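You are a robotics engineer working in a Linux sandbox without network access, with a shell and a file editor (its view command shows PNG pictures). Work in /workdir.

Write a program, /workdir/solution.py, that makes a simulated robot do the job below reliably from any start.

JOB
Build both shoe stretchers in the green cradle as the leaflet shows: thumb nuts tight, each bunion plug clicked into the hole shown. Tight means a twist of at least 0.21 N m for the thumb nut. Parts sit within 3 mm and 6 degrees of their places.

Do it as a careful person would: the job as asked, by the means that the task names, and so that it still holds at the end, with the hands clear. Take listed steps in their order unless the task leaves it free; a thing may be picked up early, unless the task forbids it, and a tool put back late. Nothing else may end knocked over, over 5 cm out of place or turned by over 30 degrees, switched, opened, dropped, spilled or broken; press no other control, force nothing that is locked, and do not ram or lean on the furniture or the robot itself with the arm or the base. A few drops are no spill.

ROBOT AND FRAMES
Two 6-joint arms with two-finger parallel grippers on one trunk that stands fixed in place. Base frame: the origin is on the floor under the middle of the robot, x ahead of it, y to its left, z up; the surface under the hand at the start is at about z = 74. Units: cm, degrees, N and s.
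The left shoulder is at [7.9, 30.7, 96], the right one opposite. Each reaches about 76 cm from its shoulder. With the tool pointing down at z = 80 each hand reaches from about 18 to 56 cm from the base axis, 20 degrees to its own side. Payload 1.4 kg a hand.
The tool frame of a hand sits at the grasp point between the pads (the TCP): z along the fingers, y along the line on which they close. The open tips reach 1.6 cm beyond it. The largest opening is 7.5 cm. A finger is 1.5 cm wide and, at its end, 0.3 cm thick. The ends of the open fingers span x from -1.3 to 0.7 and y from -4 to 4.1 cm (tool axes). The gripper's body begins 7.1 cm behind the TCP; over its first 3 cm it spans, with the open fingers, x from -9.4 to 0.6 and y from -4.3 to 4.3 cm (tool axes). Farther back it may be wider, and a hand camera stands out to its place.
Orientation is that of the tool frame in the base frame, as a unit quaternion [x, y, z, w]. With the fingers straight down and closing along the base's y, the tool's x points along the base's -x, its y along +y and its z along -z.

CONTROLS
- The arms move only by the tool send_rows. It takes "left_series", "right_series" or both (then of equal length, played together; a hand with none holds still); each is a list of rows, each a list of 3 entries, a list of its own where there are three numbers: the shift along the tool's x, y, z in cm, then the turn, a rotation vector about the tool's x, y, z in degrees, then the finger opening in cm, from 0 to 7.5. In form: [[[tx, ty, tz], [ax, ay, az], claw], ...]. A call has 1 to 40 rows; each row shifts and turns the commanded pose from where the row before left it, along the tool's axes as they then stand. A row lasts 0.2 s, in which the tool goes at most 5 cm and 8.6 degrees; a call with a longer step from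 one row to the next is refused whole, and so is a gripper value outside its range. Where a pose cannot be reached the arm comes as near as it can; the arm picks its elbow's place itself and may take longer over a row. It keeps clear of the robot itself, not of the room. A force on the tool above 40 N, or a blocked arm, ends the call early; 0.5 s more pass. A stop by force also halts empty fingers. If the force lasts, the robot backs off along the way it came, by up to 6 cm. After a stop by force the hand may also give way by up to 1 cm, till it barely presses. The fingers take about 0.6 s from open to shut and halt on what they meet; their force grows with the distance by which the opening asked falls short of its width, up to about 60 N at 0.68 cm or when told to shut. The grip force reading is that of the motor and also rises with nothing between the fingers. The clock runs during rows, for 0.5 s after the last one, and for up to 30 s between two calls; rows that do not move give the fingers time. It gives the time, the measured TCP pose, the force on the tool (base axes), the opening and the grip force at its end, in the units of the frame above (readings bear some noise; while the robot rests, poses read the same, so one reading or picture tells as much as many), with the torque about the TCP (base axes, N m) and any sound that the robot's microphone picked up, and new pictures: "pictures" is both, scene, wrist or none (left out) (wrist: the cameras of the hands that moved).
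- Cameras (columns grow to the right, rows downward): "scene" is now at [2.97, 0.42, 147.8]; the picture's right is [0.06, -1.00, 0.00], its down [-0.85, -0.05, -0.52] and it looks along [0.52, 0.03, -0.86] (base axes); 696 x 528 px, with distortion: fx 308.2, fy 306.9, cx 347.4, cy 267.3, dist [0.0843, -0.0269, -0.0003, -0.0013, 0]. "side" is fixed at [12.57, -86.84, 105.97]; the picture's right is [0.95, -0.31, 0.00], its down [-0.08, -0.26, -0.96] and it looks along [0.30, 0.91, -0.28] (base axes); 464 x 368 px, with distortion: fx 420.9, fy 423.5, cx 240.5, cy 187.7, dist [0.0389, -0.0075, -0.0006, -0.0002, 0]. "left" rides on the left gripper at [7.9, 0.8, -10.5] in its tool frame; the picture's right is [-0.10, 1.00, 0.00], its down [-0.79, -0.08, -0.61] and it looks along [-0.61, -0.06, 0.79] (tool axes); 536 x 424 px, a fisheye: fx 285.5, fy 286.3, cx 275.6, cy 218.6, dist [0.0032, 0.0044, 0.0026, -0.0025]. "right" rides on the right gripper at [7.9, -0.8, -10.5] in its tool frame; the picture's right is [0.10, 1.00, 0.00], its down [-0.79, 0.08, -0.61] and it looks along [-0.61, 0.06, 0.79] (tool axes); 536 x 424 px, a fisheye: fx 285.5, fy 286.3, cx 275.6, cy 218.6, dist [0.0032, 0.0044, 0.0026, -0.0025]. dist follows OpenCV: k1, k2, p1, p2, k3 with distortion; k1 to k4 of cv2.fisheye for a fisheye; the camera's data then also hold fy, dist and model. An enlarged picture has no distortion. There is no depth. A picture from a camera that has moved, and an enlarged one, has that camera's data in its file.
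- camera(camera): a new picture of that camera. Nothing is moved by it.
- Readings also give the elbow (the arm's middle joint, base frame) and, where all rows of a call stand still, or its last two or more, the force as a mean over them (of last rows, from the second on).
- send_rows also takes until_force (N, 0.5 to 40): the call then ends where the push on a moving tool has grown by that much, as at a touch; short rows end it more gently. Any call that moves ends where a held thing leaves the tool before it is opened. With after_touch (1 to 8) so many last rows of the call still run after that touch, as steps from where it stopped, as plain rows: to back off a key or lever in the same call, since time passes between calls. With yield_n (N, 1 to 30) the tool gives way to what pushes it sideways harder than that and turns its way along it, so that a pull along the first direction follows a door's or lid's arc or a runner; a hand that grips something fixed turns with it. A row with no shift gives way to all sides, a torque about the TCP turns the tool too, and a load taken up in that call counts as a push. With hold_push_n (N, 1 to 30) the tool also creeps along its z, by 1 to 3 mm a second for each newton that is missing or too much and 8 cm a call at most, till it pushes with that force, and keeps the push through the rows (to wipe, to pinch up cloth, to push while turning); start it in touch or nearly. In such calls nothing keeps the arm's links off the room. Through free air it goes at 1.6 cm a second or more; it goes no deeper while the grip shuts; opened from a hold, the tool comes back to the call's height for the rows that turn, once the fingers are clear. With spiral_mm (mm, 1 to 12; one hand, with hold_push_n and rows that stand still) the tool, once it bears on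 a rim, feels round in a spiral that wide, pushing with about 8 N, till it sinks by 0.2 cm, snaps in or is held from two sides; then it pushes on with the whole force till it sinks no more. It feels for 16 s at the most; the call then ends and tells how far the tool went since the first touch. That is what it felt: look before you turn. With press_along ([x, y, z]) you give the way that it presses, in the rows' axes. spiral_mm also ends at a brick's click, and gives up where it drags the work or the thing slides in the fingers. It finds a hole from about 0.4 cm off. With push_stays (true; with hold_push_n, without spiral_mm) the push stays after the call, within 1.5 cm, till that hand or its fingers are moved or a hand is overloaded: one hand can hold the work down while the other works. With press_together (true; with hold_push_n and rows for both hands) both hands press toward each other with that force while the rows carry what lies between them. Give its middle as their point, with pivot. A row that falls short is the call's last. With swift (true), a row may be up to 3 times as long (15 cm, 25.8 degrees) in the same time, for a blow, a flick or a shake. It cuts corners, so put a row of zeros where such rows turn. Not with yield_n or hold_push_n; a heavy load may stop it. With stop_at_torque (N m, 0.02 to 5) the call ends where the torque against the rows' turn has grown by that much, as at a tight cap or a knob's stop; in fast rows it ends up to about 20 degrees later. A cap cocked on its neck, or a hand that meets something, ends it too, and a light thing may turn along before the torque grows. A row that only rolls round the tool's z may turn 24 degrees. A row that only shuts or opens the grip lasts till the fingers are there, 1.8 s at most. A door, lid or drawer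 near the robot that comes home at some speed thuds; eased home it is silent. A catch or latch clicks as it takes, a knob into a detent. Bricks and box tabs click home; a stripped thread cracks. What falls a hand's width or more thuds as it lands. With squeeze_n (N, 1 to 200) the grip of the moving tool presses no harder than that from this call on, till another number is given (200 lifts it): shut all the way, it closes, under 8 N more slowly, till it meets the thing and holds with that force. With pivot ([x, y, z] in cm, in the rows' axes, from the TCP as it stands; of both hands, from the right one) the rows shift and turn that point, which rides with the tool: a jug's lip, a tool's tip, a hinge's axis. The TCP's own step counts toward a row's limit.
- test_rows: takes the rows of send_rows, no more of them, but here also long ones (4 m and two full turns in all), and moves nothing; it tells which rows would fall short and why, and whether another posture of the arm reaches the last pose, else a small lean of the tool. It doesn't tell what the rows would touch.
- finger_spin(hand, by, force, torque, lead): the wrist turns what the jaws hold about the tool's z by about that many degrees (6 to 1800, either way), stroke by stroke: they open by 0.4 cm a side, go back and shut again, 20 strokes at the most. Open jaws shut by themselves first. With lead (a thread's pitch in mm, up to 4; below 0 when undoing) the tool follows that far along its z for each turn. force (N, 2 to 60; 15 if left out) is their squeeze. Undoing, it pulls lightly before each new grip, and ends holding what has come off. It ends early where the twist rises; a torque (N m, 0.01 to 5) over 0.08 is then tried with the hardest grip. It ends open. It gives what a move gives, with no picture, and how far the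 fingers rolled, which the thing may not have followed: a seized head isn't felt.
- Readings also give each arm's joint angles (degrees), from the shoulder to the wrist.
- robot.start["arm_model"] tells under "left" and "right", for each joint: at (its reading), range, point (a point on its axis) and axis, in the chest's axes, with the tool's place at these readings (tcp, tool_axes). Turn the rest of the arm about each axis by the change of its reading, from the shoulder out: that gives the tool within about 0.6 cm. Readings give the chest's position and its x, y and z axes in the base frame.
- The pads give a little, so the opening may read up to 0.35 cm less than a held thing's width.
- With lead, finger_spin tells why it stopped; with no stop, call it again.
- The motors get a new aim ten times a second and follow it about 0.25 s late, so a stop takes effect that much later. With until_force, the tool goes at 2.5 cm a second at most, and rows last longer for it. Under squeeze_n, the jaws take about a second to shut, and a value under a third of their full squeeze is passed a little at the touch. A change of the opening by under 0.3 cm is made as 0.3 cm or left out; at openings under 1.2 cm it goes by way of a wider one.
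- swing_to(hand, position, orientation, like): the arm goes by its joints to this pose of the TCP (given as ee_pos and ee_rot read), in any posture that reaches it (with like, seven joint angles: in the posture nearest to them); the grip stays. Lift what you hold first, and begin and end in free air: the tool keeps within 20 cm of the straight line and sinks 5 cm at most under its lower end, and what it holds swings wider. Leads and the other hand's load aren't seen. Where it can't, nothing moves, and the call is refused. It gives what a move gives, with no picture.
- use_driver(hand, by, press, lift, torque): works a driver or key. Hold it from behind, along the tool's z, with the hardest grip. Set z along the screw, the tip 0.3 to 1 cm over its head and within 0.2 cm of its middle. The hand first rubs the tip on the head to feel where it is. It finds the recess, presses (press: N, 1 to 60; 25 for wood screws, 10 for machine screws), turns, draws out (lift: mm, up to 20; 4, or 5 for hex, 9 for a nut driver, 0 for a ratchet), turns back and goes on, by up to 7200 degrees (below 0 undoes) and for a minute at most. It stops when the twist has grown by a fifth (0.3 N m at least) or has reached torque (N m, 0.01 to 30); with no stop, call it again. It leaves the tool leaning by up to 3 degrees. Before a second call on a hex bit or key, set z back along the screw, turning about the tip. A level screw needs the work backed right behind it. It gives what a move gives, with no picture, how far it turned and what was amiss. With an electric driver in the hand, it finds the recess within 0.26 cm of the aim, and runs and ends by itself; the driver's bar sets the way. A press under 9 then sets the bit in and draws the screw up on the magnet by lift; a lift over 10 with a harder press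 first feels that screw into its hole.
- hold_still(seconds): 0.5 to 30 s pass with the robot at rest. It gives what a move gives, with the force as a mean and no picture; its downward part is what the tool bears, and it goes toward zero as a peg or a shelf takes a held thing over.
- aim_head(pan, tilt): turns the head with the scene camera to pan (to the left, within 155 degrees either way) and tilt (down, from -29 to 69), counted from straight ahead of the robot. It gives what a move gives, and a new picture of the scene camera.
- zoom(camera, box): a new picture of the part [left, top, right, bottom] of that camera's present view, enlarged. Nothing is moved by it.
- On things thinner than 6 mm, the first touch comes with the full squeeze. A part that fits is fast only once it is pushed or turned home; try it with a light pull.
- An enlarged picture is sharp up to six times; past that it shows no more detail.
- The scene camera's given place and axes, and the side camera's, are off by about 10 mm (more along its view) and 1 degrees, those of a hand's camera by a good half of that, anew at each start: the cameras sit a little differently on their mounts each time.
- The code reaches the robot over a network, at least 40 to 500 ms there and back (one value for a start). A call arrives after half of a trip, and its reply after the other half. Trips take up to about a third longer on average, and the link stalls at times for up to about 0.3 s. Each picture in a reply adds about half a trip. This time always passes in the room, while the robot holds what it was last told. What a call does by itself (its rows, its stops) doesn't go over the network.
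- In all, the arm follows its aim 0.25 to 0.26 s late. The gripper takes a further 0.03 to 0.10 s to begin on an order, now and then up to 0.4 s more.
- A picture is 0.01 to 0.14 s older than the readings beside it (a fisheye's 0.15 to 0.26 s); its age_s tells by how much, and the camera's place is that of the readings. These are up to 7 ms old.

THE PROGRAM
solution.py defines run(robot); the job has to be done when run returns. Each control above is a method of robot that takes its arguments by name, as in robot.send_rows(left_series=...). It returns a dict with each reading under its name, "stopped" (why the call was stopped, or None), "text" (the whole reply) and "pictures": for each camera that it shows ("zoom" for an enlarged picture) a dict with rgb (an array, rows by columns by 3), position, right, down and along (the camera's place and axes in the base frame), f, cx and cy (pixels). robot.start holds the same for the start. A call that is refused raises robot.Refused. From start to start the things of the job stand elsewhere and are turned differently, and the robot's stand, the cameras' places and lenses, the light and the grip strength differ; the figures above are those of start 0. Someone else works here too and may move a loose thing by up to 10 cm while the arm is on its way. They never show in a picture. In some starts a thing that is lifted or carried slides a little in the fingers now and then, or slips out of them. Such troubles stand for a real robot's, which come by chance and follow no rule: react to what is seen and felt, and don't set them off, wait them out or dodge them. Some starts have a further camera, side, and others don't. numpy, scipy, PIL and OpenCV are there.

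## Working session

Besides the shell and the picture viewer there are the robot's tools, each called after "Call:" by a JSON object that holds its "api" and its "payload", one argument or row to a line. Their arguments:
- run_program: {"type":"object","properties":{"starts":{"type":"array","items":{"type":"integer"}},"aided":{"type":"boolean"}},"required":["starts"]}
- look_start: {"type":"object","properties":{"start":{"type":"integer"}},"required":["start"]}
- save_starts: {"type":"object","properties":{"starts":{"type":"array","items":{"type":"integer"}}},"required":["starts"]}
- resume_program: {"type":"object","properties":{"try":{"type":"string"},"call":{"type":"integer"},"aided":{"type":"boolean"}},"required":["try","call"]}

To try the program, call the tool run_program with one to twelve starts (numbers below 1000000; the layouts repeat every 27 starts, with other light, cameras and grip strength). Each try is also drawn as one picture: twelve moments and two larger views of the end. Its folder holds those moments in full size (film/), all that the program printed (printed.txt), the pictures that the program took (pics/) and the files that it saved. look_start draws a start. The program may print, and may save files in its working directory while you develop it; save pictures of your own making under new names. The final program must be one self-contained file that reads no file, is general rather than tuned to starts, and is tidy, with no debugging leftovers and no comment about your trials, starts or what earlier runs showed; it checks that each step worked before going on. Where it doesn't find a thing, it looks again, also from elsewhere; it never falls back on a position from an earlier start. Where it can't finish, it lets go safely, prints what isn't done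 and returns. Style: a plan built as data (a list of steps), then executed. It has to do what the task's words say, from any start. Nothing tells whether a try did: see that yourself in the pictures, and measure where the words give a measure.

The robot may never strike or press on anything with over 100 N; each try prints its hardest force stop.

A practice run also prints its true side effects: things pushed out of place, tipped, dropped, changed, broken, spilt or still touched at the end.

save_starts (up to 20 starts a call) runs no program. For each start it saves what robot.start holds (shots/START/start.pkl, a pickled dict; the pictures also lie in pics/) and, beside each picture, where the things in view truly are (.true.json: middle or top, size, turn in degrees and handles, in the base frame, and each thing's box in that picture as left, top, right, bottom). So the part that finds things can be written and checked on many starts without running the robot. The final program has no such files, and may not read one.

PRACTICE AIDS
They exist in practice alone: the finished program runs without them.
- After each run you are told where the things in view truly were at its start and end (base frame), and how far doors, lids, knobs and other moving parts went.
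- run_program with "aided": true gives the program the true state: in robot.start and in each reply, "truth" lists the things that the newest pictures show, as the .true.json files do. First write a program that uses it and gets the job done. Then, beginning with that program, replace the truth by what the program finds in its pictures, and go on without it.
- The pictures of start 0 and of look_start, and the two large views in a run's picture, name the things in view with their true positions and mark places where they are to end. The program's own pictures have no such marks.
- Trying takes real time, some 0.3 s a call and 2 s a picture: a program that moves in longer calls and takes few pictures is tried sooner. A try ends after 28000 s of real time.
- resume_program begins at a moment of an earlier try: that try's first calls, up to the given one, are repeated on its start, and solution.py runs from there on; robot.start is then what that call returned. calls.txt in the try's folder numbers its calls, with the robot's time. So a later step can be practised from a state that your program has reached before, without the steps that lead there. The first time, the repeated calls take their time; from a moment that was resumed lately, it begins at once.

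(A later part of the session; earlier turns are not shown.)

```bash
cd /workdir; ls; ls p runs; wc -l p/*.py hook.py e2.py e4.py devlib.py; cat p/10_geometry.py p/20_shapes.py
```

```text
G.json
T0.pkl
Ts.pkl
a1.py
a2.pkl
a2.py
a3.py
aims10.pkl
b1.py
b2.py
b3.py
b4.py
b5.py
c1.py
dev.py
dev.txt
devlib.py
e1.py
e2.py
e3.py
e4.py
ex.py
exp1.py
exp2.py
exp3.py
exp4.py
g1.py
g2.py
g3.py
g4.py
g5.py
geo.py
hook.py
lst.py
mont.py
mounts.pkl
p
pics
rj.py
runs
shots
solution.py
src
start0
t1.py
t2.py
things.pkl
viz
zooms.pkl
p:
10_geometry.py
20_shapes.py
30_vision.py
40_arm.py
50_kinds.py
60_scene.py
70_plan.py
80_job.py

runs:
002_start0
004_start0
005_start3
006_start3
007_start0
008_start0
009_start0
010_start0
011_start0
012_start0
013_start1
013_start10
013_start11
013_start16
013_start2
013_start5
013_start6
013_start8
   87 p/10_geometry.py
  178 p/20_shapes.py
  218 p/30_vision.py
  272 p/40_arm.py
   86 p/50_kinds.py
  225 p/60_scene.py
  143 p/70_plan.py
  102 p/80_job.py
   48 hook.py
   75 e2.py
   27 e4.py
   42 devlib.py
 1503 total
"""Builds the two shoe stretchers of the leaflet in the green cradle.

All poses are 4x4 matrices in the bench frame: its origin lies on the board under the middle of the
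cradle, x points away from the robot and z up. Lengths are in cm. A twist is a small shift and
rotation vector, in bench axes, about the origin of the thing that it moves.
"""
from collections import namedtuple

import cv2
import numpy as np
from scipy.spatial import ConvexHull
from scipy.spatial.transform import Rotation

DEG = np.pi / 180
X, Y, Z = np.eye(3)
RANDOM = np.random.default_rng(0)


class Trouble(Exception):
    """A move or a check did not work out."""


# ---------------------------------------------------------------------------------- geometry

def unit(v):
    return v / (np.linalg.norm(v, axis=-1, keepdims=True) + 1e-12)


def turn(vector):
    return Rotation.from_rotvec(vector).as_matrix()


def rotvec(R):
    return Rotation.from_matrix(R).as_rotvec()


def pose(R=np.eye(3), p=np.zeros(3)):
    R, p = np.asarray(R, float), np.asarray(p, float)
    T = np.zeros(np.broadcast_shapes(R.shape[:-2], p.shape[:-1]) + (4, 4))
    T[..., :3, :3], T[..., :3, 3], T[..., 3, 3] = R, p, 1
    return T


def shift(x, y, z):
    return pose(p=[x, y, z])


def inverse(T):
    R = np.swapaxes(T[..., :3, :3], -1, -2)
    return pose(R, -(R @ T[..., :3, 3:])[..., 0])


def apply(T, points):
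    return np.asarray(points, float) @ T[:3, :3].T + T[:3, 3]


def nudge(T, twist):
    return pose(turn(twist[3:]) @ T[:3, :3], T[:3, 3] + twist[:3])


def between(A, B):
    """The twist that takes pose A to pose B."""
    return np.r_[B[:3, 3] - A[:3, 3], rotvec(B[:3, :3] @ A[:3, :3].T)]


def carry(source, point):
    """The matrix that turns a twist about the point source into the same motion about another point."""
    A = np.eye(6)
    A[:3, 3:] = np.cross(point - source, np.eye(3))
    return A


def upright(direction):
    """The least rotation that makes this direction point straight up."""
    axis = np.cross(direction, Z)
    angle = np.arctan2(np.linalg.norm(axis), direction[2])
    return turn(angle * (unit(axis) if np.linalg.norm(axis) > 1e-6 else X))


def spins(step):
    return turn(np.arange(0, 360, step)[:, None] * DEG * Z)


def doubt(across, up, lean, yaw):
    """The covariance of a pose, from its spreads in cm and degrees."""
    return np.diag(np.r_[across, across, up, lean * DEG, lean * DEG, yaw * DEG] ** 2)


# ---------------------------------------------------------------------------------- shapes

DECK, TABLE, LANE = 1.36, -0.87, 6.2
TOE_HOLES = [(-5.04, 3.6), (-2.44, 3.1), (0.16, 2.68), (1.86, 2.68), (3.56, 2.68)]
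HOLE_LINE = 0.48


class Shape:
    """The edges of a thing, to lay over pictures, and its convex pieces, which hide and obstruct."""

    def __init__(self, step=0.06):
        self.corners, self.edges, self.pieces, self.step = np.zeros((0, 3)), [], [], step

    def loft(self, rings, material, splits=()):
        G = np.array(rings, float)
        count, n, first = len(G), G.shape[1], len(self.corners)
        self.corners = np.vstack([self.corners, G.reshape(-1, 3)])
        H = np.roll(G, -1, 1)
        normals, middles = unit(np.cross(H[1:] - G[:-1], G[1:] - H[:-1])), (G[1:] + G[:-1]) / 2
        normals *= np.sign((normals * (middles - middles.mean(1, keepdims=True))).sum())
        caps = [unit(np.cross(G[i], H[i]).sum(0)) for i in (0, -1)]
        caps = [np.tile(c * np.sign(c @ (G[i].mean(0) - G.mean((0, 1)))), (1, n, 1)) for c, i in zip(caps, (0, -1))]
        faces = np.concatenate([caps[0], normals, caps[1]])
        for i in range(count):
            for j in range(n):
                a = first + i * n
                self.edges.append((a + j, a + (j + 1) % n, faces[i, j], faces[i + 1, j], material, False))
                if i < count - 1:
                    self.edges.append((a + j, a + n + j, normals[i, j - 1], normals[i, j], material, False))
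        cuts = [0, *splits, count - 1]
        self.pieces += [G[a:b + 1].reshape(-1, 3) for a, b in zip(cuts, cuts[1:])]
        return self

    def box(self, x0, x1, y0, y1, z0, z1, material):
        return self.loft([[(x0, y0, z), (x1, y0, z), (x1, y1, z), (x0, y1, z)] for z in (z0, z1)], material)

    def turned(self, at, profile, material, axis=2, n=20):
        angles = np.arange(n) * 2 * np.pi / n
        circle = np.c_[np.cos(angles), np.sin(angles), np.zeros(n)] * 2 / (1 + np.cos(np.pi / n))
        return self.loft([at + np.roll(r * circle + h * Z, (axis + 1) % 3, 1) for r, h in profile], material)

    def patch(self, rim, facing):
        """A dark flat patch on the surface."""
        rim, first = np.array(rim, float), len(self.corners)
        self.corners = np.vstack([self.corners, rim])
        for j in range(len(rim)):
            k = (j + 1) % len(rim)
            self.edges.append((first + j, first + k, facing, unit(rim[j] + rim[k] - 2 * rim.mean(0)), 'hole', True))
        return self

    def hole(self, at, radius, slope=0., up=1.):
        angles = np.arange(16) * np.pi / 8
        rim = at + 1.01 * radius * np.c_[np.cos(angles), np.sin(angles), slope * np.cos(angles)]
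        return self.patch(rim, up * unit(np.array([-slope, 0, 1.])))

    def done(self):
        a, b, face1, face2, material, flat = map(np.array, zip(*self.edges))
        along = self.corners[b] - self.corners[a]
        counts = np.maximum(1, np.round(np.linalg.norm(along, axis=1) / self.step)).astype(int)
        counts[(face1 * face2).sum(1) > 0.99999] = 0
        e = np.repeat(np.arange(len(a)), counts)
        self.tangents = along[e] / counts[e, None]
        order = np.arange(len(e)) - np.repeat(np.cumsum(counts) - counts, counts) + 0.5
        self.points = self.corners[a[e]] + self.tangents * order[:, None]
        self.face1, self.face2, self.material, self.flat = face1[e], face2[e], material[e], flat[e]
        self.sharp = (self.face1 * self.face2).sum(1) < 0.5
        self.outward = np.where(self.flat[:, None], self.face2, self.face1 + self.face2)
        self.middle = (self.corners.min(0) + self.corners.max(0)) / 2
        self.radius = np.linalg.norm(self.corners - self.middle, axis=1).max()
        self.solids = []
        for piece in self.pieces:
            planes = ConvexHull(piece).equations
            planes = planes[np.unique(np.round(planes, 3), axis=0, return_index=True)[1]]
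            centre = (piece.max(0) + piece.min(0)) / 2
            self.solids.append((planes, centre, np.linalg.norm(piece - centre, axis=1).max()))
        return self

    def hides(self, eye, points, grow):
        """Which points have this shape between them and the eye, all in the shape's own frame."""
        hidden, rays = np.zeros(len(points), bool), points - eye
        squares = (rays * rays).sum(1)
        for planes, centre, radius in self.solids:
            nearest = eye + np.clip(rays @ (centre - eye) / squares, 0, 1)[:, None] * rays
            i = np.flatnonzero((((nearest - centre) ** 2).sum(1) < (radius + grow + 0.05) ** 2) & ~hidden)
            if len(i):
                rate = rays[i] @ planes[:, :3].T
                rate[np.abs(rate) < 1e-9] = 1e-9
                t = (grow - planes[:, :3] @ eye - planes[:, 3]) / rate
                hidden[i] = np.where(rate < 0, t, 0).max(1).clip(0) < np.where(rate > 0, t, 1).min(1).clip(None, 1)
        return hidden

    def distance(self, points):
        """A lower bound on the distance of each point from the shape, below zero inside it."""
        return np.min([(points @ planes[:, :3].T + planes[:, 3]).max(-1) for planes, _, _ in self.solids], 0)


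def bench_shape():
    s = Shape(0.1).box(-15.4, 15.4, -11.93, 11.93, 0, DECK - 0.02, 'green')
    s.box(-17.86, 17.84, -43.85, 43.85, TABLE + 0.05, 0, 'board')
    for side in (1, -1):
        y, foot = side * LANE, DECK - 0.02
        for k in (1, -1):
            s.box(5.03, 11., *sorted([y + k * 2.9, y + k * 3.32]), foot, DECK + 0.48, 'rail')
            s.box(-10.81, -6.09, *sorted([y + k * 1.91, y + k * 2.27]), foot, DECK + 0.55, 'rail')
            s.box(*sorted([-8.45 + k * 2., -8.45 + k * 2.36]), y - 1.91, y + 1.91, foot, DECK + 0.55, 'rail')
        s.box(-11.45, 11.45, side * 40.46 - 1.4, side * 40.46 + 1.4, 0, 1.31, 'rack')
        for x in (-9, -3, 3, 9):
            s.hole([x, side * 40.46, 1.31], 0.33)
    return s.done()


def leaflet_shape():
    """The sheet lies in its own xy plane, with x running up from its foot."""
    s = Shape(0.2).box(0, 30.1, -20.6, 20.6, -0.2, 0, 'rail')
    for rim in ([(8.13, -7.07), (8.13, -12.43), (1.13, -12.45), (1.13, -7.05)],
                [(24.97, 16.19), (24.01, 11.73), (18.95, 13.7), (20.11, 18.41)],
                [(9., 11.7), (7.4, 6.2), (1.4, 8.8), (3., 14.4)]):
        s.patch([(x, y, 0) for x, y in rim], Z)
    return s.done()


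def spindle_shape():
    s = Shape().box(3.06, 11.95, -2.77, 2.77, 0, 0.52, 'metal').box(2.65, 4.7, -0.62, 0.62, 0, 2.28, 'metal')
    s.box(-10.27, -6.63, -1.75, 1.75, 0, 2.1, 'metal')
    pins = [(x, k * 2.12, 0.5, top) for x, top in ((6.2, 3.81), (10.5, 3.39)) for k in (1, -1)]
    for x, y, foot, top in pins + [(-9.4, 0, 2.1, 6.35), (-7.3, 0, 2.1, 3.93)]:
        s.turned([x, y, 0], [(0.29, foot), (0.29, top - 0.15), (0.2, top)], 'pin')
    s.turned(1.36 * Z, [(0.33, -13.), (0.33, 2.65)], 'rod', axis=0)
    return s.turned(1.36 * Z, [(0.78, -14.98), (1.24, -14.7), (1.24, -13.31), (0.78, -13.02)], 'black', axis=0).done()


def toe_shape(side, wood):
    rings = []
    for x, y, z in [(-6.65, 1.36, 3.6), (-3.65, 1.56, 3.6), (-1.43, 1.77, 2.68), (1.5, 1.77, 2.68),
                    (3.5, 1.6, 2.68), (5., 1.08, 2.68), (6., 0.36, 2.25), (6.65, -0.91, 1.83)]:
        r = 0.5 if x > 6.5 else 0.88
        bend = [(x, y - r + r * np.cos(a), z - r + r * np.sin(a)) for a in np.linspace(0, np.pi / 2, 5)]
        rings.append([(x, -1.8, 0), (x, y, 0), *bend, (x, -1.8, z)])
    s = Shape().loft(np.array(rings) * [1, side, 1], wood, splits=[2])
    for i, (x, z) in enumerate(TOE_HOLES):
        s.hole([x, -HOLE_LINE * side, z], 0.32, slope=-0.414 * (i == 1))
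    return s.done()


def heel_shape(wood):
    rings, r = [], 0.52
    for d, z in [(0, 0)] + [(r - r * np.cos(a), 2.8 - r + r * np.sin(a)) for a in np.linspace(0, np.pi / 2, 4)]:
        back = [(-0.49 - (2.6 - d) * np.cos(a), (2.69 - d) * np.sin(a), z) for a in np.linspace(-90, 90, 17) * DEG]
        rings.append([(3.21, d - 2.7, z), *back, (3.21, 2.7 - d, z)])
    return Shape().loft(rings, wood).hole([0, 0, 2.8], 0.34).hole([2.1, 0, 2.8], 0.34).done()


def nut_shape():
    s = Shape().turned([0, 0, 0], [(1.4, -0.9), (1.4, 0.9)], 'brass', n=32)
    return s.hole([0, 0, 0.9], 0.3).hole([0, 0, -0.9], 0.3, up=-1.).done()


def plug_shape(r, material):
    """The origin lies under the head, where the stem begins."""
    s = Shape(0.04).turned([0, 0, 0], [(r, 0), (r, 0.84), (0.72 * r, 1.26), (0.2 * r, 1.4)], material, n=28)
    return s.turned([0, 0, 0], [(0.17, -0.8), (0.26, -0.65), (0.26, 0)], material, n=14).done()


FINGER_RINGS = [(1.6, -0.22, 0.6, 0.03, 0.23), (1.5, -0.34, 0.7, 0, 0.29), (-1.05, -2.5, 0.7, 0, 0.73),
                (-3.6, -5.3, 0.7, 0.2, 1.78), (-4.8, -8.9, 0.7, 0.3, 2.28), (-5.8, -8.9, 0.7, 0.4, 2.45)]


def finger_shape(side):
    """In the tool's axes, with the pad at y = 0."""
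    rings = [[(x0, y0, z), (x1, y0, z), (x1, y1, z), (x0, y1, z)] for z, x0, x1, y0, y1 in FINGER_RINGS]
    return Shape().loft(np.array(rings) * [1, side, 1], 'finger', splits=[2, 3]).done()


BENCH, LEAFLET = bench_shape(), leaflet_shape()
FINGERS = {side: finger_shape(side) for side in (1, -1)}
PALM = Shape(0.5).box(-9.4, 0.8, -5.2, 5.2, -10., -5.8, 'finger').done()
```

```bash
cd /workdir; cat p/30_vision.py p/40_arm.py
```

```text
# ---------------------------------------------------------------------------------- vision

# How an outline of each material shows: weights on the step, from outside to inside, of
# log(R/G), log(G/B) and log brightness, and on the size of the brightness step whatever its sign.
CONTRAST = {
    'green': (-4, 0, 0, 0), 'board': (0, 5, 0, 0), 'metal': (2.5, -5, 0, 1), 'pin': (2, -4, 0, 1.5),
    'rod': (2, -3, 0, 0), 'cedar': (4, 0, 0, 0.5), 'beech': (2, 2, 0, 2.5), 'rack': (4, 0, -1, 0.5),
    'blue': (-1.2, -1.2, 0, 0), 'black': (0, -1, -1.3, 0), 'brass': (1, 2.5, 0, 0.3), 'hole': (0, 0, -2, 0),
    'rail': (0, 0, 0, 2.5), 'crease': (0, 0, 0, 2.5), 'finger': (0, 0, -1.3, 0),
}
PIXEL_NOISE = 2.
Outline = namedtuple('Outline', 'points pixels normals materials')


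def tones(rgb):
    f = np.log(rgb + 8)
    return np.stack([f[..., 0] - f[..., 1], f[..., 1] - f[..., 2], f.mean(-1)], -1)


def sample(image, pixels):
    pixels = pixels.astype(np.float32)
    return cv2.remap(image, pixels[..., 0], pixels[..., 1], cv2.INTER_LINEAR, borderMode=cv2.BORDER_REPLICATE)


class Body:
    """A shape at a pose that is known within a covariance."""

    def __init__(self, shape, T, cov=None, grow=-0.02):
        self.shape, self.T, self.cov, self.grow = shape, T, cov, grow
        self.match, self.shown = 0., 0


class View:
    """A picture, the pose of its camera and the parts of the hand that are in it."""

    def __init__(self, picture, to_bench=np.eye(4)):
        u, _, v = np.linalg.svd(np.array([picture['right'], picture['down'], picture['along']], float).T)
        self.T = to_bench @ pose(u @ v, picture['position'])
        self.focal = np.array([picture['f'], picture.get('fy', picture['f'])])
        self.centre = np.array([picture['cx'], picture['cy']])
        self.model, self.dist = picture.get('model'), picture.get('dist')
        self.rgb = cv2.GaussianBlur(np.asarray(picture['rgb'], np.float32), (0, 0), 0.6)
        self.hand = []

    def project(self, points):
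        P = (points - self.T[:3, 3]) @ self.T[:3, :3]
        x, y, z, k = P[..., 0], P[..., 1], P[..., 2], self.dist
        if self.model == 'fisheye':
            r = np.hypot(x, y) + 1e-9
            t = np.arctan2(r, z)
            s = t * t
            scale = t * (1 + s * (k[0] + s * (k[1] + s * (k[2] + s * k[3])))) / r
            return np.stack([x * scale, y * scale], -1) * self.focal + self.centre
        x, y = x / np.maximum(z, 0.1), y / np.maximum(z, 0.1)
        if self.model == 'radial':
            s = np.minimum(x * x + y * y, 2.2)
            g = 1 + s * (k[0] + s * (k[1] + s * k[4]))
            x, y = (x * g + 2 * k[2] * x * y + k[3] * (s + 2 * x * x), y * g + k[2] * (s + 2 * y * y) + 2 * k[3] * x * y)
        return np.stack([x, y], -1) * self.focal + self.centre

    def inside(self, pixels):
        ok = ((pixels > 3) & (pixels < np.array(self.rgb.shape[1::-1]) - 4)).all(-1)
        return ok & (np.linalg.norm(pixels - self.centre, axis=-1) < 285) if self.model == 'fisheye' else ok

    def box(self, points):
        """The least part of the picture that holds these points and has the picture's proportions."""
        pixels, size = self.project(points), np.array(self.rgb.shape[1::-1], float)
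        low, high = np.clip(pixels.min(0), 0, size), np.clip(pixels.max(0), 0, size)
        half = size * np.clip(((high - low) / size).max(), 0.2, 0.7) / 2
        middle = np.clip((low + high) / 2, half, size - half)
        return [int(v) for v in np.r_[middle - half, middle + half]]

    def clear(self, points, bodies):
        """Which points are hidden neither by the bodies nor by the hand."""
        ok = np.ones(len(points), bool)
        for body in [*self.hand, *bodies]:
            N = inverse(body.T)
            ok[ok] = ~body.shape.hides(apply(N, self.T[:3, 3]), apply(N, points[ok]), body.grow)
        return ok

    def outline(self, body):
        """The edge points of a body that face the camera, a few pixels apart."""
        s, R = body.shape, body.T[:3, :3]
        rays = apply(inverse(body.T), self.T[:3, 3]) - s.points
        front1, front2 = np.einsum('ij,ij->i', rays, s.face1) > 0, np.einsum('ij,ij->i', rays, s.face2) > 0
        rim = (front1 != front2) | s.flat
        i = np.flatnonzero(np.where(s.flat, front1, rim | (front1 & front2 & s.sharp)))
        points = apply(body.T, s.points[i])
        pixels = self.project(points)
        along = self.project(points + s.tangents[i] @ R.T) - pixels
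        ok = self.inside(pixels)
        run = np.cumsum(ok * np.minimum((1 + s.flat[i]) * np.linalg.norm(along, axis=1) / 3, 1))
        ok &= np.diff(np.floor(run), prepend=0) > 0
        i, points, pixels, along = i[ok], points[ok], pixels[ok], along[ok]
        normals = unit(np.c_[-along[:, 1], along[:, 0]])
        normals[((self.project(points + 0.01 * s.outward[i] @ R.T) - pixels) * normals).sum(1) < 0] *= -1
        return Outline(points, pixels, normals, np.where(rim[i], s.material[i], 'crease'))

    def edges(self, line, reach):
        """Along each normal of an outline: the offsets of the likeliest edges and how well they suit."""
        steps = np.arange(-reach - 3, reach + 4)
        rays = line.pixels[:, None] + steps[:, None] * line.normals[:, None]
        aside = (line.normals[:, ::-1] * [-1, 1])[:, None]
        profile = sum(sample(self.rgb, rays + k * aside) for k in (-1, 0, 1)) / 3
        slope = np.linalg.norm(profile[:, 2:] - profile[:, :-2], axis=2)
        before, here, after = slope[:, 1:-3], slope[:, 2:-2], slope[:, 3:-1]
        F = tones(profile)
        step = (F[:, :-6] + F[:, 1:-5] - F[:, 5:-1] - F[:, 6:]) / 2
        weights = np.array([CONTRAST[m] for m in line.materials])
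        suit = (step * weights[:, None, :3]).sum(2) + np.abs(step[..., 2]) * weights[:, 3:]
        suit = np.where((here > before) & (here >= after), np.clip(suit - 0.1, 0, 1) * here / (here + 8), 0)
        offsets = steps[3:-3] + 0.5 * (after - before) / np.maximum(2 * here - before - after, 1e-6)
        best = np.argsort(-suit, 1)[:, :4]
        return np.take_along_axis(offsets, best, 1), np.take_along_axis(suit, best, 1)

    def gradient(self, line):
        """How far each point moves along its normal, in pixels, for a shift along each bench axis."""
        return np.stack([((self.project(line.points + 1e-3 * e) - line.pixels) * line.normals).sum(1) * 1e3
                         for e in (X, Y, Z)], 1)


def search(J, offsets, suit, reach):
    """The parameters, each of unit spread, that lay the most outline points on edges."""
    pick = RANDOM.permutation(len(J))[:250]
    J, offsets, suit = J[pick], offsets[pick], suit[pick]
    grid, n = np.arange(-reach - 1, reach + 1.1, 0.5), J.shape[1]
    mean, best, spread = np.zeros(n), np.zeros(n), np.eye(n)
    for width in np.geomspace(max(reach / 6, 1.2), 1, 6):
        table = (suit[:, None] * np.exp(-0.5 * ((grid[:, None] - offsets[:, None]) / width) ** 2)).max(2)
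        table[:, [0, -1]] = 0
        tries = np.vstack([best, mean + RANDOM.standard_normal((600, n)) @ spread.T])
        at = np.clip(np.round((tries @ J.T + reach + 1) * 2), 0, len(grid) - 1).astype(int)
        score = table[np.arange(len(J)), at].sum(1) * 60 / max(len(J), 60) - 0.25 * (tries ** 2).sum(1)
        top = tries[np.argsort(-score)[:25]]
        best, mean = top[0], (top.mean(0) + top[0]) / 2
        spread = np.linalg.cholesky(1.5 * np.cov(top.T) + 1e-3 * np.eye(n))
    return best


def root(cov):
    values, vectors = np.linalg.eigh(cov)
    return vectors * np.sqrt(np.maximum(values, 0))


def align(views, bodies, others=(), eye=None, held=None):
    """Moves the bodies, within their covariances, till their outlines lie on the edges in the views.

    The others only hide things. The eye is a body that carries the camera, the hand and the held
    body along; it is moved as well. Sets each body's cov, match (0 to 1) and shown (points in view).
    """
    movers = [b for b in (*bodies, eye) if b is not None and b.cov is not None]
    blocks = {b: slice(6 * i, 6 * i + 6) for i, b in enumerate(movers)}
    priors = {b: (b.T, root(b.cov)) for b in movers}
    riders = [(r, inverse(eye.T) @ r.T) for v in views for r in (v, *v.hand, held) if r] if eye else []
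    z = np.zeros(6 * len(movers))

    def place():
        for b, (T, spread) in priors.items():
            b.T = nudge(T, spread @ z[blocks[b]])
        for rider, T in riders:
            rider.T = nudge(eye.T @ T, priors[held][1] @ z[blocks[held]]) if rider is held else eye.T @ T

    def measure(chosen, span):
        rows = []
        for view in views:
            lines = [view.outline(b) for b in chosen]
            ok = view.clear(np.vstack([line.points for line in lines]), [*bodies, *others])
            for b, line, keep in zip(chosen, lines, np.split(ok, np.cumsum([len(line.points) for line in lines]))):
                if keep.sum() >= 4:
                    line = Outline(*[column[keep] for column in line])
                    g, J = view.gradient(line), np.zeros((keep.sum(), len(z)))
                    for mover, sign in ((b, 1), (None if b is held else eye, -1)):
                        if mover in blocks:
                            lever = np.cross(line.points - mover.T[:3, 3], g)
                            J[:, blocks[mover]] = sign * np.c_[g, lever] @ priors[mover][1]
                    rows.append((b, view, line, J))
        if not rows:
            return None
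        J = np.vstack([row[3] for row in rows])
        reach = 4 if span is None else int(np.clip(3 * np.percentile(np.linalg.norm(J[:, span], axis=1), 80) + 2, 4, 50))
        offsets, suit = map(np.vstack, zip(*[view.edges(line, reach) for _, view, line, _ in rows]))
        return J, offsets, suit, reach, np.concatenate([[bodies.index(row[0])] * len(row[3]) for row in rows])

    vague = [b for b in bodies if b.cov is not None and b.cov[0, 0] + b.cov[1, 1] > 0.12 ** 2]
    for mover in [eye] * (eye is not None) + vague:
        chosen = [b for b in bodies if b is not held and b not in vague] if mover is eye else [mover]
        for scale in (1., 0.3):
            seen = measure(chosen, blocks[mover]) if chosen else None
            if seen is None or seen[3] <= 4:
                break
            J, offsets, suit, reach, _ = seen
            z[blocks[mover]] += scale * search(scale * J[:, blocks[mover]], offsets, suit, reach)
            place()
            if reach < 12:
                break
    info, weight, owner = np.eye(len(z)), np.zeros(0), np.zeros(0)
    for widths in ((2.5, 2, 1.5, 1.2), (1.2, 1, 1, 1)):
        seen = measure(bodies, None)
        if seen is None:
            break
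        J, offsets, suit, _, owner = seen
        dz = np.zeros(len(z))
        for width in widths:
            votes = suit * np.exp(-0.5 * ((offsets - (J @ dz)[:, None]) / width) ** 2)
            total = votes.sum(1)
            aim, weight = (votes * offsets).sum(1) / (total + 1e-12), total / (total + 0.15)
            info = J.T @ (J * weight[:, None]) / PIXEL_NOISE ** 2 + np.eye(len(z))
            dz = np.linalg.solve(info, J.T @ (weight * aim) / PIXEL_NOISE ** 2 - z)
        z += dz
        place()
    posterior = np.linalg.inv(info)
    for b, (_, spread) in priors.items():
        b.cov = spread @ posterior[blocks[b], blocks[b]] @ spread.T
    for i, b in enumerate(bodies):
        b.shown = int((owner == i).sum())
        b.match = weight[owner == i].mean() if b.shown else 0.


# ---------------------------------------------------------------------------------- arms

JOINTS = [0, 1, 3, 4, 5, 6]
LEAST_BEND = 28 * DEG
PLAY = np.array([0.22, 0.09, 0.07, 0.06, 0.09, 0.09]) * DEG      # half the backlash of each joint
FRICTION = np.array([0.27, 0.65, 0.55, 0.45, 0.4, 0.4]) * DEG    # how far each joint trails its aim
# Spreads of the errors of an arm: its foot, joint zeros, sag, joint scales, backlash, the links,
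# the camera's mount, and what is left over near one posture, at the joints and at the tool.
FLAWS = np.r_[[1.] * 3, [1. * DEG] * 3, [1.7 * DEG] * 6, [0.5 * DEG] * 6, [0.6 * DEG] * 6, [0.05 * DEG] * 6,
              [0.15 * DEG] * 15, [0.5] * 3, [0.5 * DEG] * 3, [0.07 * DEG] * 6, [0.05] * 3, [0.12 * DEG] * 3]


class Chain:
    """The geometry of one arm, as its motors count it."""

    def __init__(self, model, chest):
        self.q0, self.limits = np.array(model['at'])[JOINTS] * DEG, np.array(model['range'])[JOINTS] * DEG
        self.points = apply(chest, np.array(model['point'])[JOINTS])
        self.axes = unit(np.array(model['axis'])[JOINTS]) @ chest[:3, :3].T
        u, _, v = np.linalg.svd(np.array(model['tool_axes']).T)
        self.T0 = chest @ pose(u @ v, model['tcp'])
        foot, shoulder, elbow, wrist, across, roll = self.points
        crossing = roll + self.axes[5] * ((across - roll) @ self.axes[5])
        self.crossing = apply(inverse(self.T0), crossing)
        self.shoulder = np.hypot(*(shoulder - foot)[:2]), shoulder[2]
        self.links = np.linalg.norm(elbow - shoulder), np.linalg.norm(wrist - elbow)
        self.wrist = np.linalg.norm(crossing - wrist)
        self.zero, self.signs = np.zeros(6), np.ones(6)
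        self.signs = np.sign(self.solve(self.forward(self.q0 + 0.01)[0]) - self.solve(self.T0))
        self.zero = self.q0 - self.solve(self.T0)

    def forward(self, q):
        """The tool's pose, its Jacobian and the frames of the links, each with its origin on its joint."""
        T, links = np.eye(4), []
        for R, point in zip(turn(self.axes * (q - self.q0)[:, None]), self.points):
            T = T @ pose(R, point - R @ point)
            links.append(pose(T[:3, :3], apply(T, point)))
        links, T = np.array(links), T @ self.T0
        axes = (links[:, :3, :3] @ self.axes[..., None])[..., 0]
        return T, np.vstack([np.cross(axes, T[:3, 3] - links[:, :3, 3]).T, axes.T]), links

    def solve(self, T):
        """Joint angles for any array of poses; the elbow comes out straight where they are too far."""
        x, a = T[..., :3, 0], T[..., :3, 2]
        W = T[..., :3, :3] @ self.crossing + T[..., :3, 3]
        dx, dy = W[..., 0] - self.points[0, 0], W[..., 1] - self.points[0, 1]
        bearing = np.arctan2(dy, dx)
        c, s = np.cos(bearing), np.sin(bearing)
        pitch = np.arctan2(a[..., 0] * c + a[..., 1] * s, -a[..., 2])
        cp, sp = np.cos(pitch), np.sin(pitch)
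        ahead = np.stack([c * cp, s * cp, sp], -1)
        roll = np.arctan2((x * np.cross(a, ahead)).sum(-1), -(x * ahead).sum(-1))
        r = np.hypot(dx, dy) - self.shoulder[0] - self.wrist * sp
        h = W[..., 2] - self.shoulder[1] + self.wrist * cp
        upper, lower = self.links
        bend = np.arccos(np.clip((r * r + h * h - upper ** 2 - lower ** 2) / (2 * upper * lower), -1, 1))
        rise = np.arctan2(h, r) + np.arctan2(lower * np.sin(bend), upper + lower * np.cos(bend))
        side = np.arcsin(np.clip(a[..., 1] * c - a[..., 0] * s, -1, 1))
        return np.stack([-bearing, -rise, bend, rise - bend - pitch, side, roll], -1) * self.signs + self.zero

    def slack(self, q):
        """How well the joints keep from their ends, and the elbow from being too straight to hold still."""
        ends = np.minimum(q - self.limits[:, 0], self.limits[:, 1] - q).min(-1)
        return np.minimum(2 * ends - 4 * DEG, q[..., 2] - self.zero[2] - LEAST_BEND) / DEG


class Arm:
    """One arm. It learns from pictures where its tool truly is, and leads its joints against their friction."""

    def __init__(self, robot, name):
        self.robot, self.name, self.side, self.to_bench = robot, name, 1 if name == 'left' else -1, np.eye(4)
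        self.chain = self.geometry()
        self.flaws, self.cov = np.zeros(len(FLAWS)), np.diag(FLAWS ** 2)
        self.q, self.play = self.chain.q0, np.zeros(6)
        self.bias, self.friction = np.zeros(6), FRICTION.copy()
        self.aim, self.claw, self.squeeze, self.held = None, robot.start[name + '_gripper_width'], None, None
        self.read(robot.start)
        self.camera = inverse(self.read_pose) @ View(robot.start['pictures'][name]).T
        self.mount, self.mount_cov = np.eye(4), doubt(0.45, 0.45, 0.5, 0.5)

    def geometry(self):
        start = self.robot.start
        chest = pose(np.array(start['chest axes']).T, start['chest position'])
        return Chain(start['arm_model'][self.name], self.to_bench @ chest)

    def refer_to(self, to_bench):
        self.to_bench = to_bench
        self.chain = self.geometry()

    def read(self, reply, path=()):
        """Takes over the readings of a reply; the path tells from which side each joint came."""
        self.reply, self.width = reply, reply[self.name + '_gripper_width']
        R = Rotation.from_quat(reply[self.name + '_ee_rot']).as_matrix()
        self.read_pose = self.to_bench @ pose(R, reply[self.name + '_ee_pos'])
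        q = np.array(reply[self.name + '_joint angles'])[JOINTS] * DEG
        T, J, _ = self.chain.forward(q)
        weights = np.r_[[0.04 * DEG / 0.015] * 3, [1.] * 3] ** 2
        q = q + np.linalg.solve(J.T @ (J * weights[:, None]) + np.eye(6), J.T @ (weights * between(T, self.read_pose)))
        steps = np.diff([self.q, *path, q], axis=0)
        if len(path):
            steps = np.vstack([steps[:-2], steps[-2:].sum(0)]) if len(path) == 1 else steps[:-1]
        for step in steps:
            self.play = np.clip(self.play - step / PLAY, -1, 1)
        moved = np.linalg.norm(q - self.q)
        keep = np.r_[np.ones(len(FLAWS) - 12), [np.exp(-moved / (3 * DEG))] * 6, [np.exp(-moved / (25 * DEG))] * 6]
        self.flaws = self.flaws * keep
        self.cov = self.cov * np.outer(keep, keep) + np.diag((1 - keep ** 2) * FLAWS ** 2)
        self.q = q

    def model(self, q, play):
        """The true pose of the tool at these motor angles, its Jacobian, and how the flaws bear on it."""
        T, J, links = self.chain.forward(q)
        T = T @ self.mount
        lever = np.cross(T[:3, 3] - 10 * T[:3, 2] - links[:, :3, 3], -Z) / 30
        tilts = [carry(L[:3, 3], T[:3, 3])[:, 3:] @ L[:3, :3] for L in links[:5]]
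        effect = np.hstack([carry(links[0, :3, 3], T[:3, 3]), J, J * (lever * J[3:].T).sum(1), J * (q - self.chain.q0),
                            J * play, *tilts, np.kron(np.eye(2), T[:3, :3]), J, np.eye(6)])
        return nudge(T, effect @ self.flaws + J @ (PLAY * play)), J, effect

    def tool(self):
        return self.model(self.q, self.play)[0]

    def tool_cov(self):
        effect = self.model(self.q, self.play)[2]
        return effect @ self.cov @ effect.T

    def learn(self, T, cov):
        """Takes in that the tool was seen at T, within cov."""
        expected, _, effect = self.model(self.q, self.play)
        prior = effect @ self.cov @ effect.T
        gain = self.cov @ effect.T @ np.linalg.inv(prior)
        self.cov = self.cov - gain @ (prior - cov) @ gain.T
        for _ in range(3):
            self.flaws = self.flaws + gain @ between(self.tool(), T)

    def rough_joints(self, tools):
        """Nearly the joint angles for an array of true tool poses."""
        foot = shift(*self.chain.points[0])
        return self.chain.solve(foot @ inverse(nudge(foot, self.flaws[:6])) @ tools) - self.flaws[6:12]

    def joints(self, T, play=np.zeros(6)):
        """The motor angles that bring the tool truly to T."""
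        q = self.rough_joints(T)
        for _ in range(10):
            if self.chain.slack(q) < -18:
                break
            now, J, _ = self.model(q, play)
            step = np.linalg.solve(J, between(now, T))
            q = q + step * min(1, 0.2 / (np.abs(step).max() + 1e-9))
            if np.abs(step).max() < 1e-4:
                if self.chain.slack(q) > -3:
                    return q
                break
        raise Trouble(f'the {self.name} arm does not reach that far')

    def reset(self, q=None):
        """Sets the commanded pose afresh, by default to where the arm stands, which takes any push off it."""
        self.aim = self.q + self.bias if q is None else q
        T = inverse(self.to_bench) @ self.chain.forward(self.aim)[0]
        self.read(self.robot.swing_to(hand=self.name, position=T[:3, 3].tolist(), like=np.insert(self.aim / DEG, 2, 0).tolist(),
                                      orientation=Rotation.from_matrix(T[:3, :3]).as_quat().tolist()))

    def send(self, aims, claw=None, path=(), **options):
        """Commands these motor angles, one for each row. Returns why the call was stopped, if it was."""
        self.claw = self.claw if claw is None else float(np.clip(claw, 0, 7.5))
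        rows, T = [], self.chain.forward(self.aim)[0]
        for aim in aims:
            first, goal = self.aim, self.chain.forward(aim)[0]
            step = between(T, goal)
            parts = int(max(np.linalg.norm(step[:3]) / 4.5, np.linalg.norm(step[3:]) / (8 * DEG))) + 1
            for k in range(1, parts + 1):
                after = goal if k == parts else self.chain.forward(first + (aim - first) * k / parts)[0]
                row = inverse(T) @ after
                rows.append([row[:3, 3].tolist(), (rotvec(row[:3, :3]) / DEG).tolist(), self.claw])
                T = after
            self.aim = aim
        for k in range(0, len(rows), 40):
            reply = self.robot.send_rows(**{self.name + '_series': rows[k:k + 40]}, **options)
            if reply['stopped']:
                break
        self.read(reply, () if reply['stopped'] else path)
        if reply['stopped'] or 'hold_push_n' in options:
            self.aim = None
        return reply['stopped']

    def follow(self, path, claw=None, free=True):
        """Takes the links through these joint angles, each motor leading by its friction and backlash.

        From a move through free air the arm also learns how much lead it needs.
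        """
        if self.aim is None:
            self.reset()
        before, last, aims = self.q, self.q + PLAY * self.play, []
        way, aim = np.zeros(6), self.aim
        for q in path:
            moving = np.abs(q - last) > 0.04 * DEG
            way, last = np.where(moving, np.sign(q - last), way), np.where(moving, q, last)
            aim = np.where(way != 0, q + self.bias + way * (self.friction + PLAY), aim)
            aims.append(aim)
        stopped = self.send(aims, claw, path)
        if stopped:
            raise Trouble(f'the {self.name} arm stopped: {stopped}')
        if not free:
            return
        surprise = np.clip(self.aim - self.q - self.bias - way * self.friction, -DEG, DEG) * np.abs(way)
        stuck = (self.q - before) * way < 0.03 * DEG if len(path) == 1 else np.zeros(6, bool)
        surprise = np.where(stuck, way * np.maximum(surprise * way, 0.2 * DEG), surprise)
        self.bias = np.clip(self.bias + 0.45 * surprise, -2.5 * DEG, 2.5 * DEG)
        self.friction = np.clip(self.friction + 0.25 * surprise * way, 0.5 * FRICTION, 2 * FRICTION)

    def line(self, A, B, step=1.5):
        """Joint angles along the straight way from one tool pose to another."""
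        twist = between(A, B)
        count = int(max(np.linalg.norm(twist[:3]) / step, np.linalg.norm(twist[3:]) / (6 * DEG))) + 1
        return [self.joints(nudge(A, twist * k / count)) for k in range(1, count + 1)]

    def move(self, T, claw=None, step=1.5, free=True):
        self.follow(self.line(self.tool(), T, step), claw, free)

    def settle(self, T, within=0.06, height=0.15, tries=8):
        """Corrects the tool's pose till it is close enough to T."""
        for _ in range(tries):
            now, J, _ = self.model(self.q, self.play)
            miss = between(now, T)
            posed = abs(miss[2]) < height and np.linalg.norm(miss[3:]) < within * 12 * DEG
            if posed and np.hypot(*miss[:2]) < within:
                return True
            step = np.linalg.solve(J, miss)
            if posed and np.hypot(*miss[:2]) < 0.16:
                wrist = np.linalg.solve(J[:2, 3:5].T @ J[:2, 3:5] + 9 * np.eye(2), J[:2, 3:5].T @ miss[:2])
                if np.linalg.norm(J[:2, 3:5] @ wrist - miss[:2]) < within / 2:
                    step = np.r_[0, 0, 0, wrist, 0]
            self.follow([self.q + PLAY * self.play + step])
        return False

    def press(self, force, seconds=1., spiral=None):
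        """Pushes straight down, feeling round for a hole if a spiral's width in mm is given."""
        if self.aim is None:
            self.reset()
        options = {'spiral_mm': spiral} if spiral else {}
        self.send([self.aim] * round(seconds * 5), hold_push_n=force, press_along=(-self.tool()[2, :3]).tolist(), **options)

    def grip(self, claw, squeeze=None, wait=1):
        """Opens or shuts the fingers while the arm stays where it is."""
        if self.aim is None:
            self.reset()
        self.send([self.aim] * wait, claw, **({'squeeze_n': squeeze} if squeeze else {}))

    def picture(self, box=None):
        """A view from the hand's camera, posed by the arm's model."""
        reply = self.robot.zoom(camera=self.name, box=box) if box else self.robot.camera(camera=self.name)
        return self.pose_view(View(next(iter(reply['pictures'].values()))))

    def fingers(self, tool):
        return [Body(shape, tool @ shift(0, side * self.width / 2, 0)) for side, shape in FINGERS.items()]

    def pose_view(self, view):
        tool = self.tool()
        view.T, view.hand = tool @ inverse(self.mount) @ self.camera, [*self.fingers(tool), Body(PALM, tool)]
        for body in view.hand:
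            body.grow = 0.12
        return view

    def find_mount(self, view):
        """Works out how the camera sits on the hand from where the fingers are in a view just taken."""
        view.T, view.hand = inverse(self.mount) @ self.camera, []
        eye = Body(None, view.T, self.mount_cov)
        align([view], self.fingers(np.eye(4)), eye=eye)
        self.mount, self.mount_cov = self.camera @ inverse(eye.T), eye.cov + doubt(0.03, 0.03, 0.05, 0.05)
        self.pose_view(view)
```

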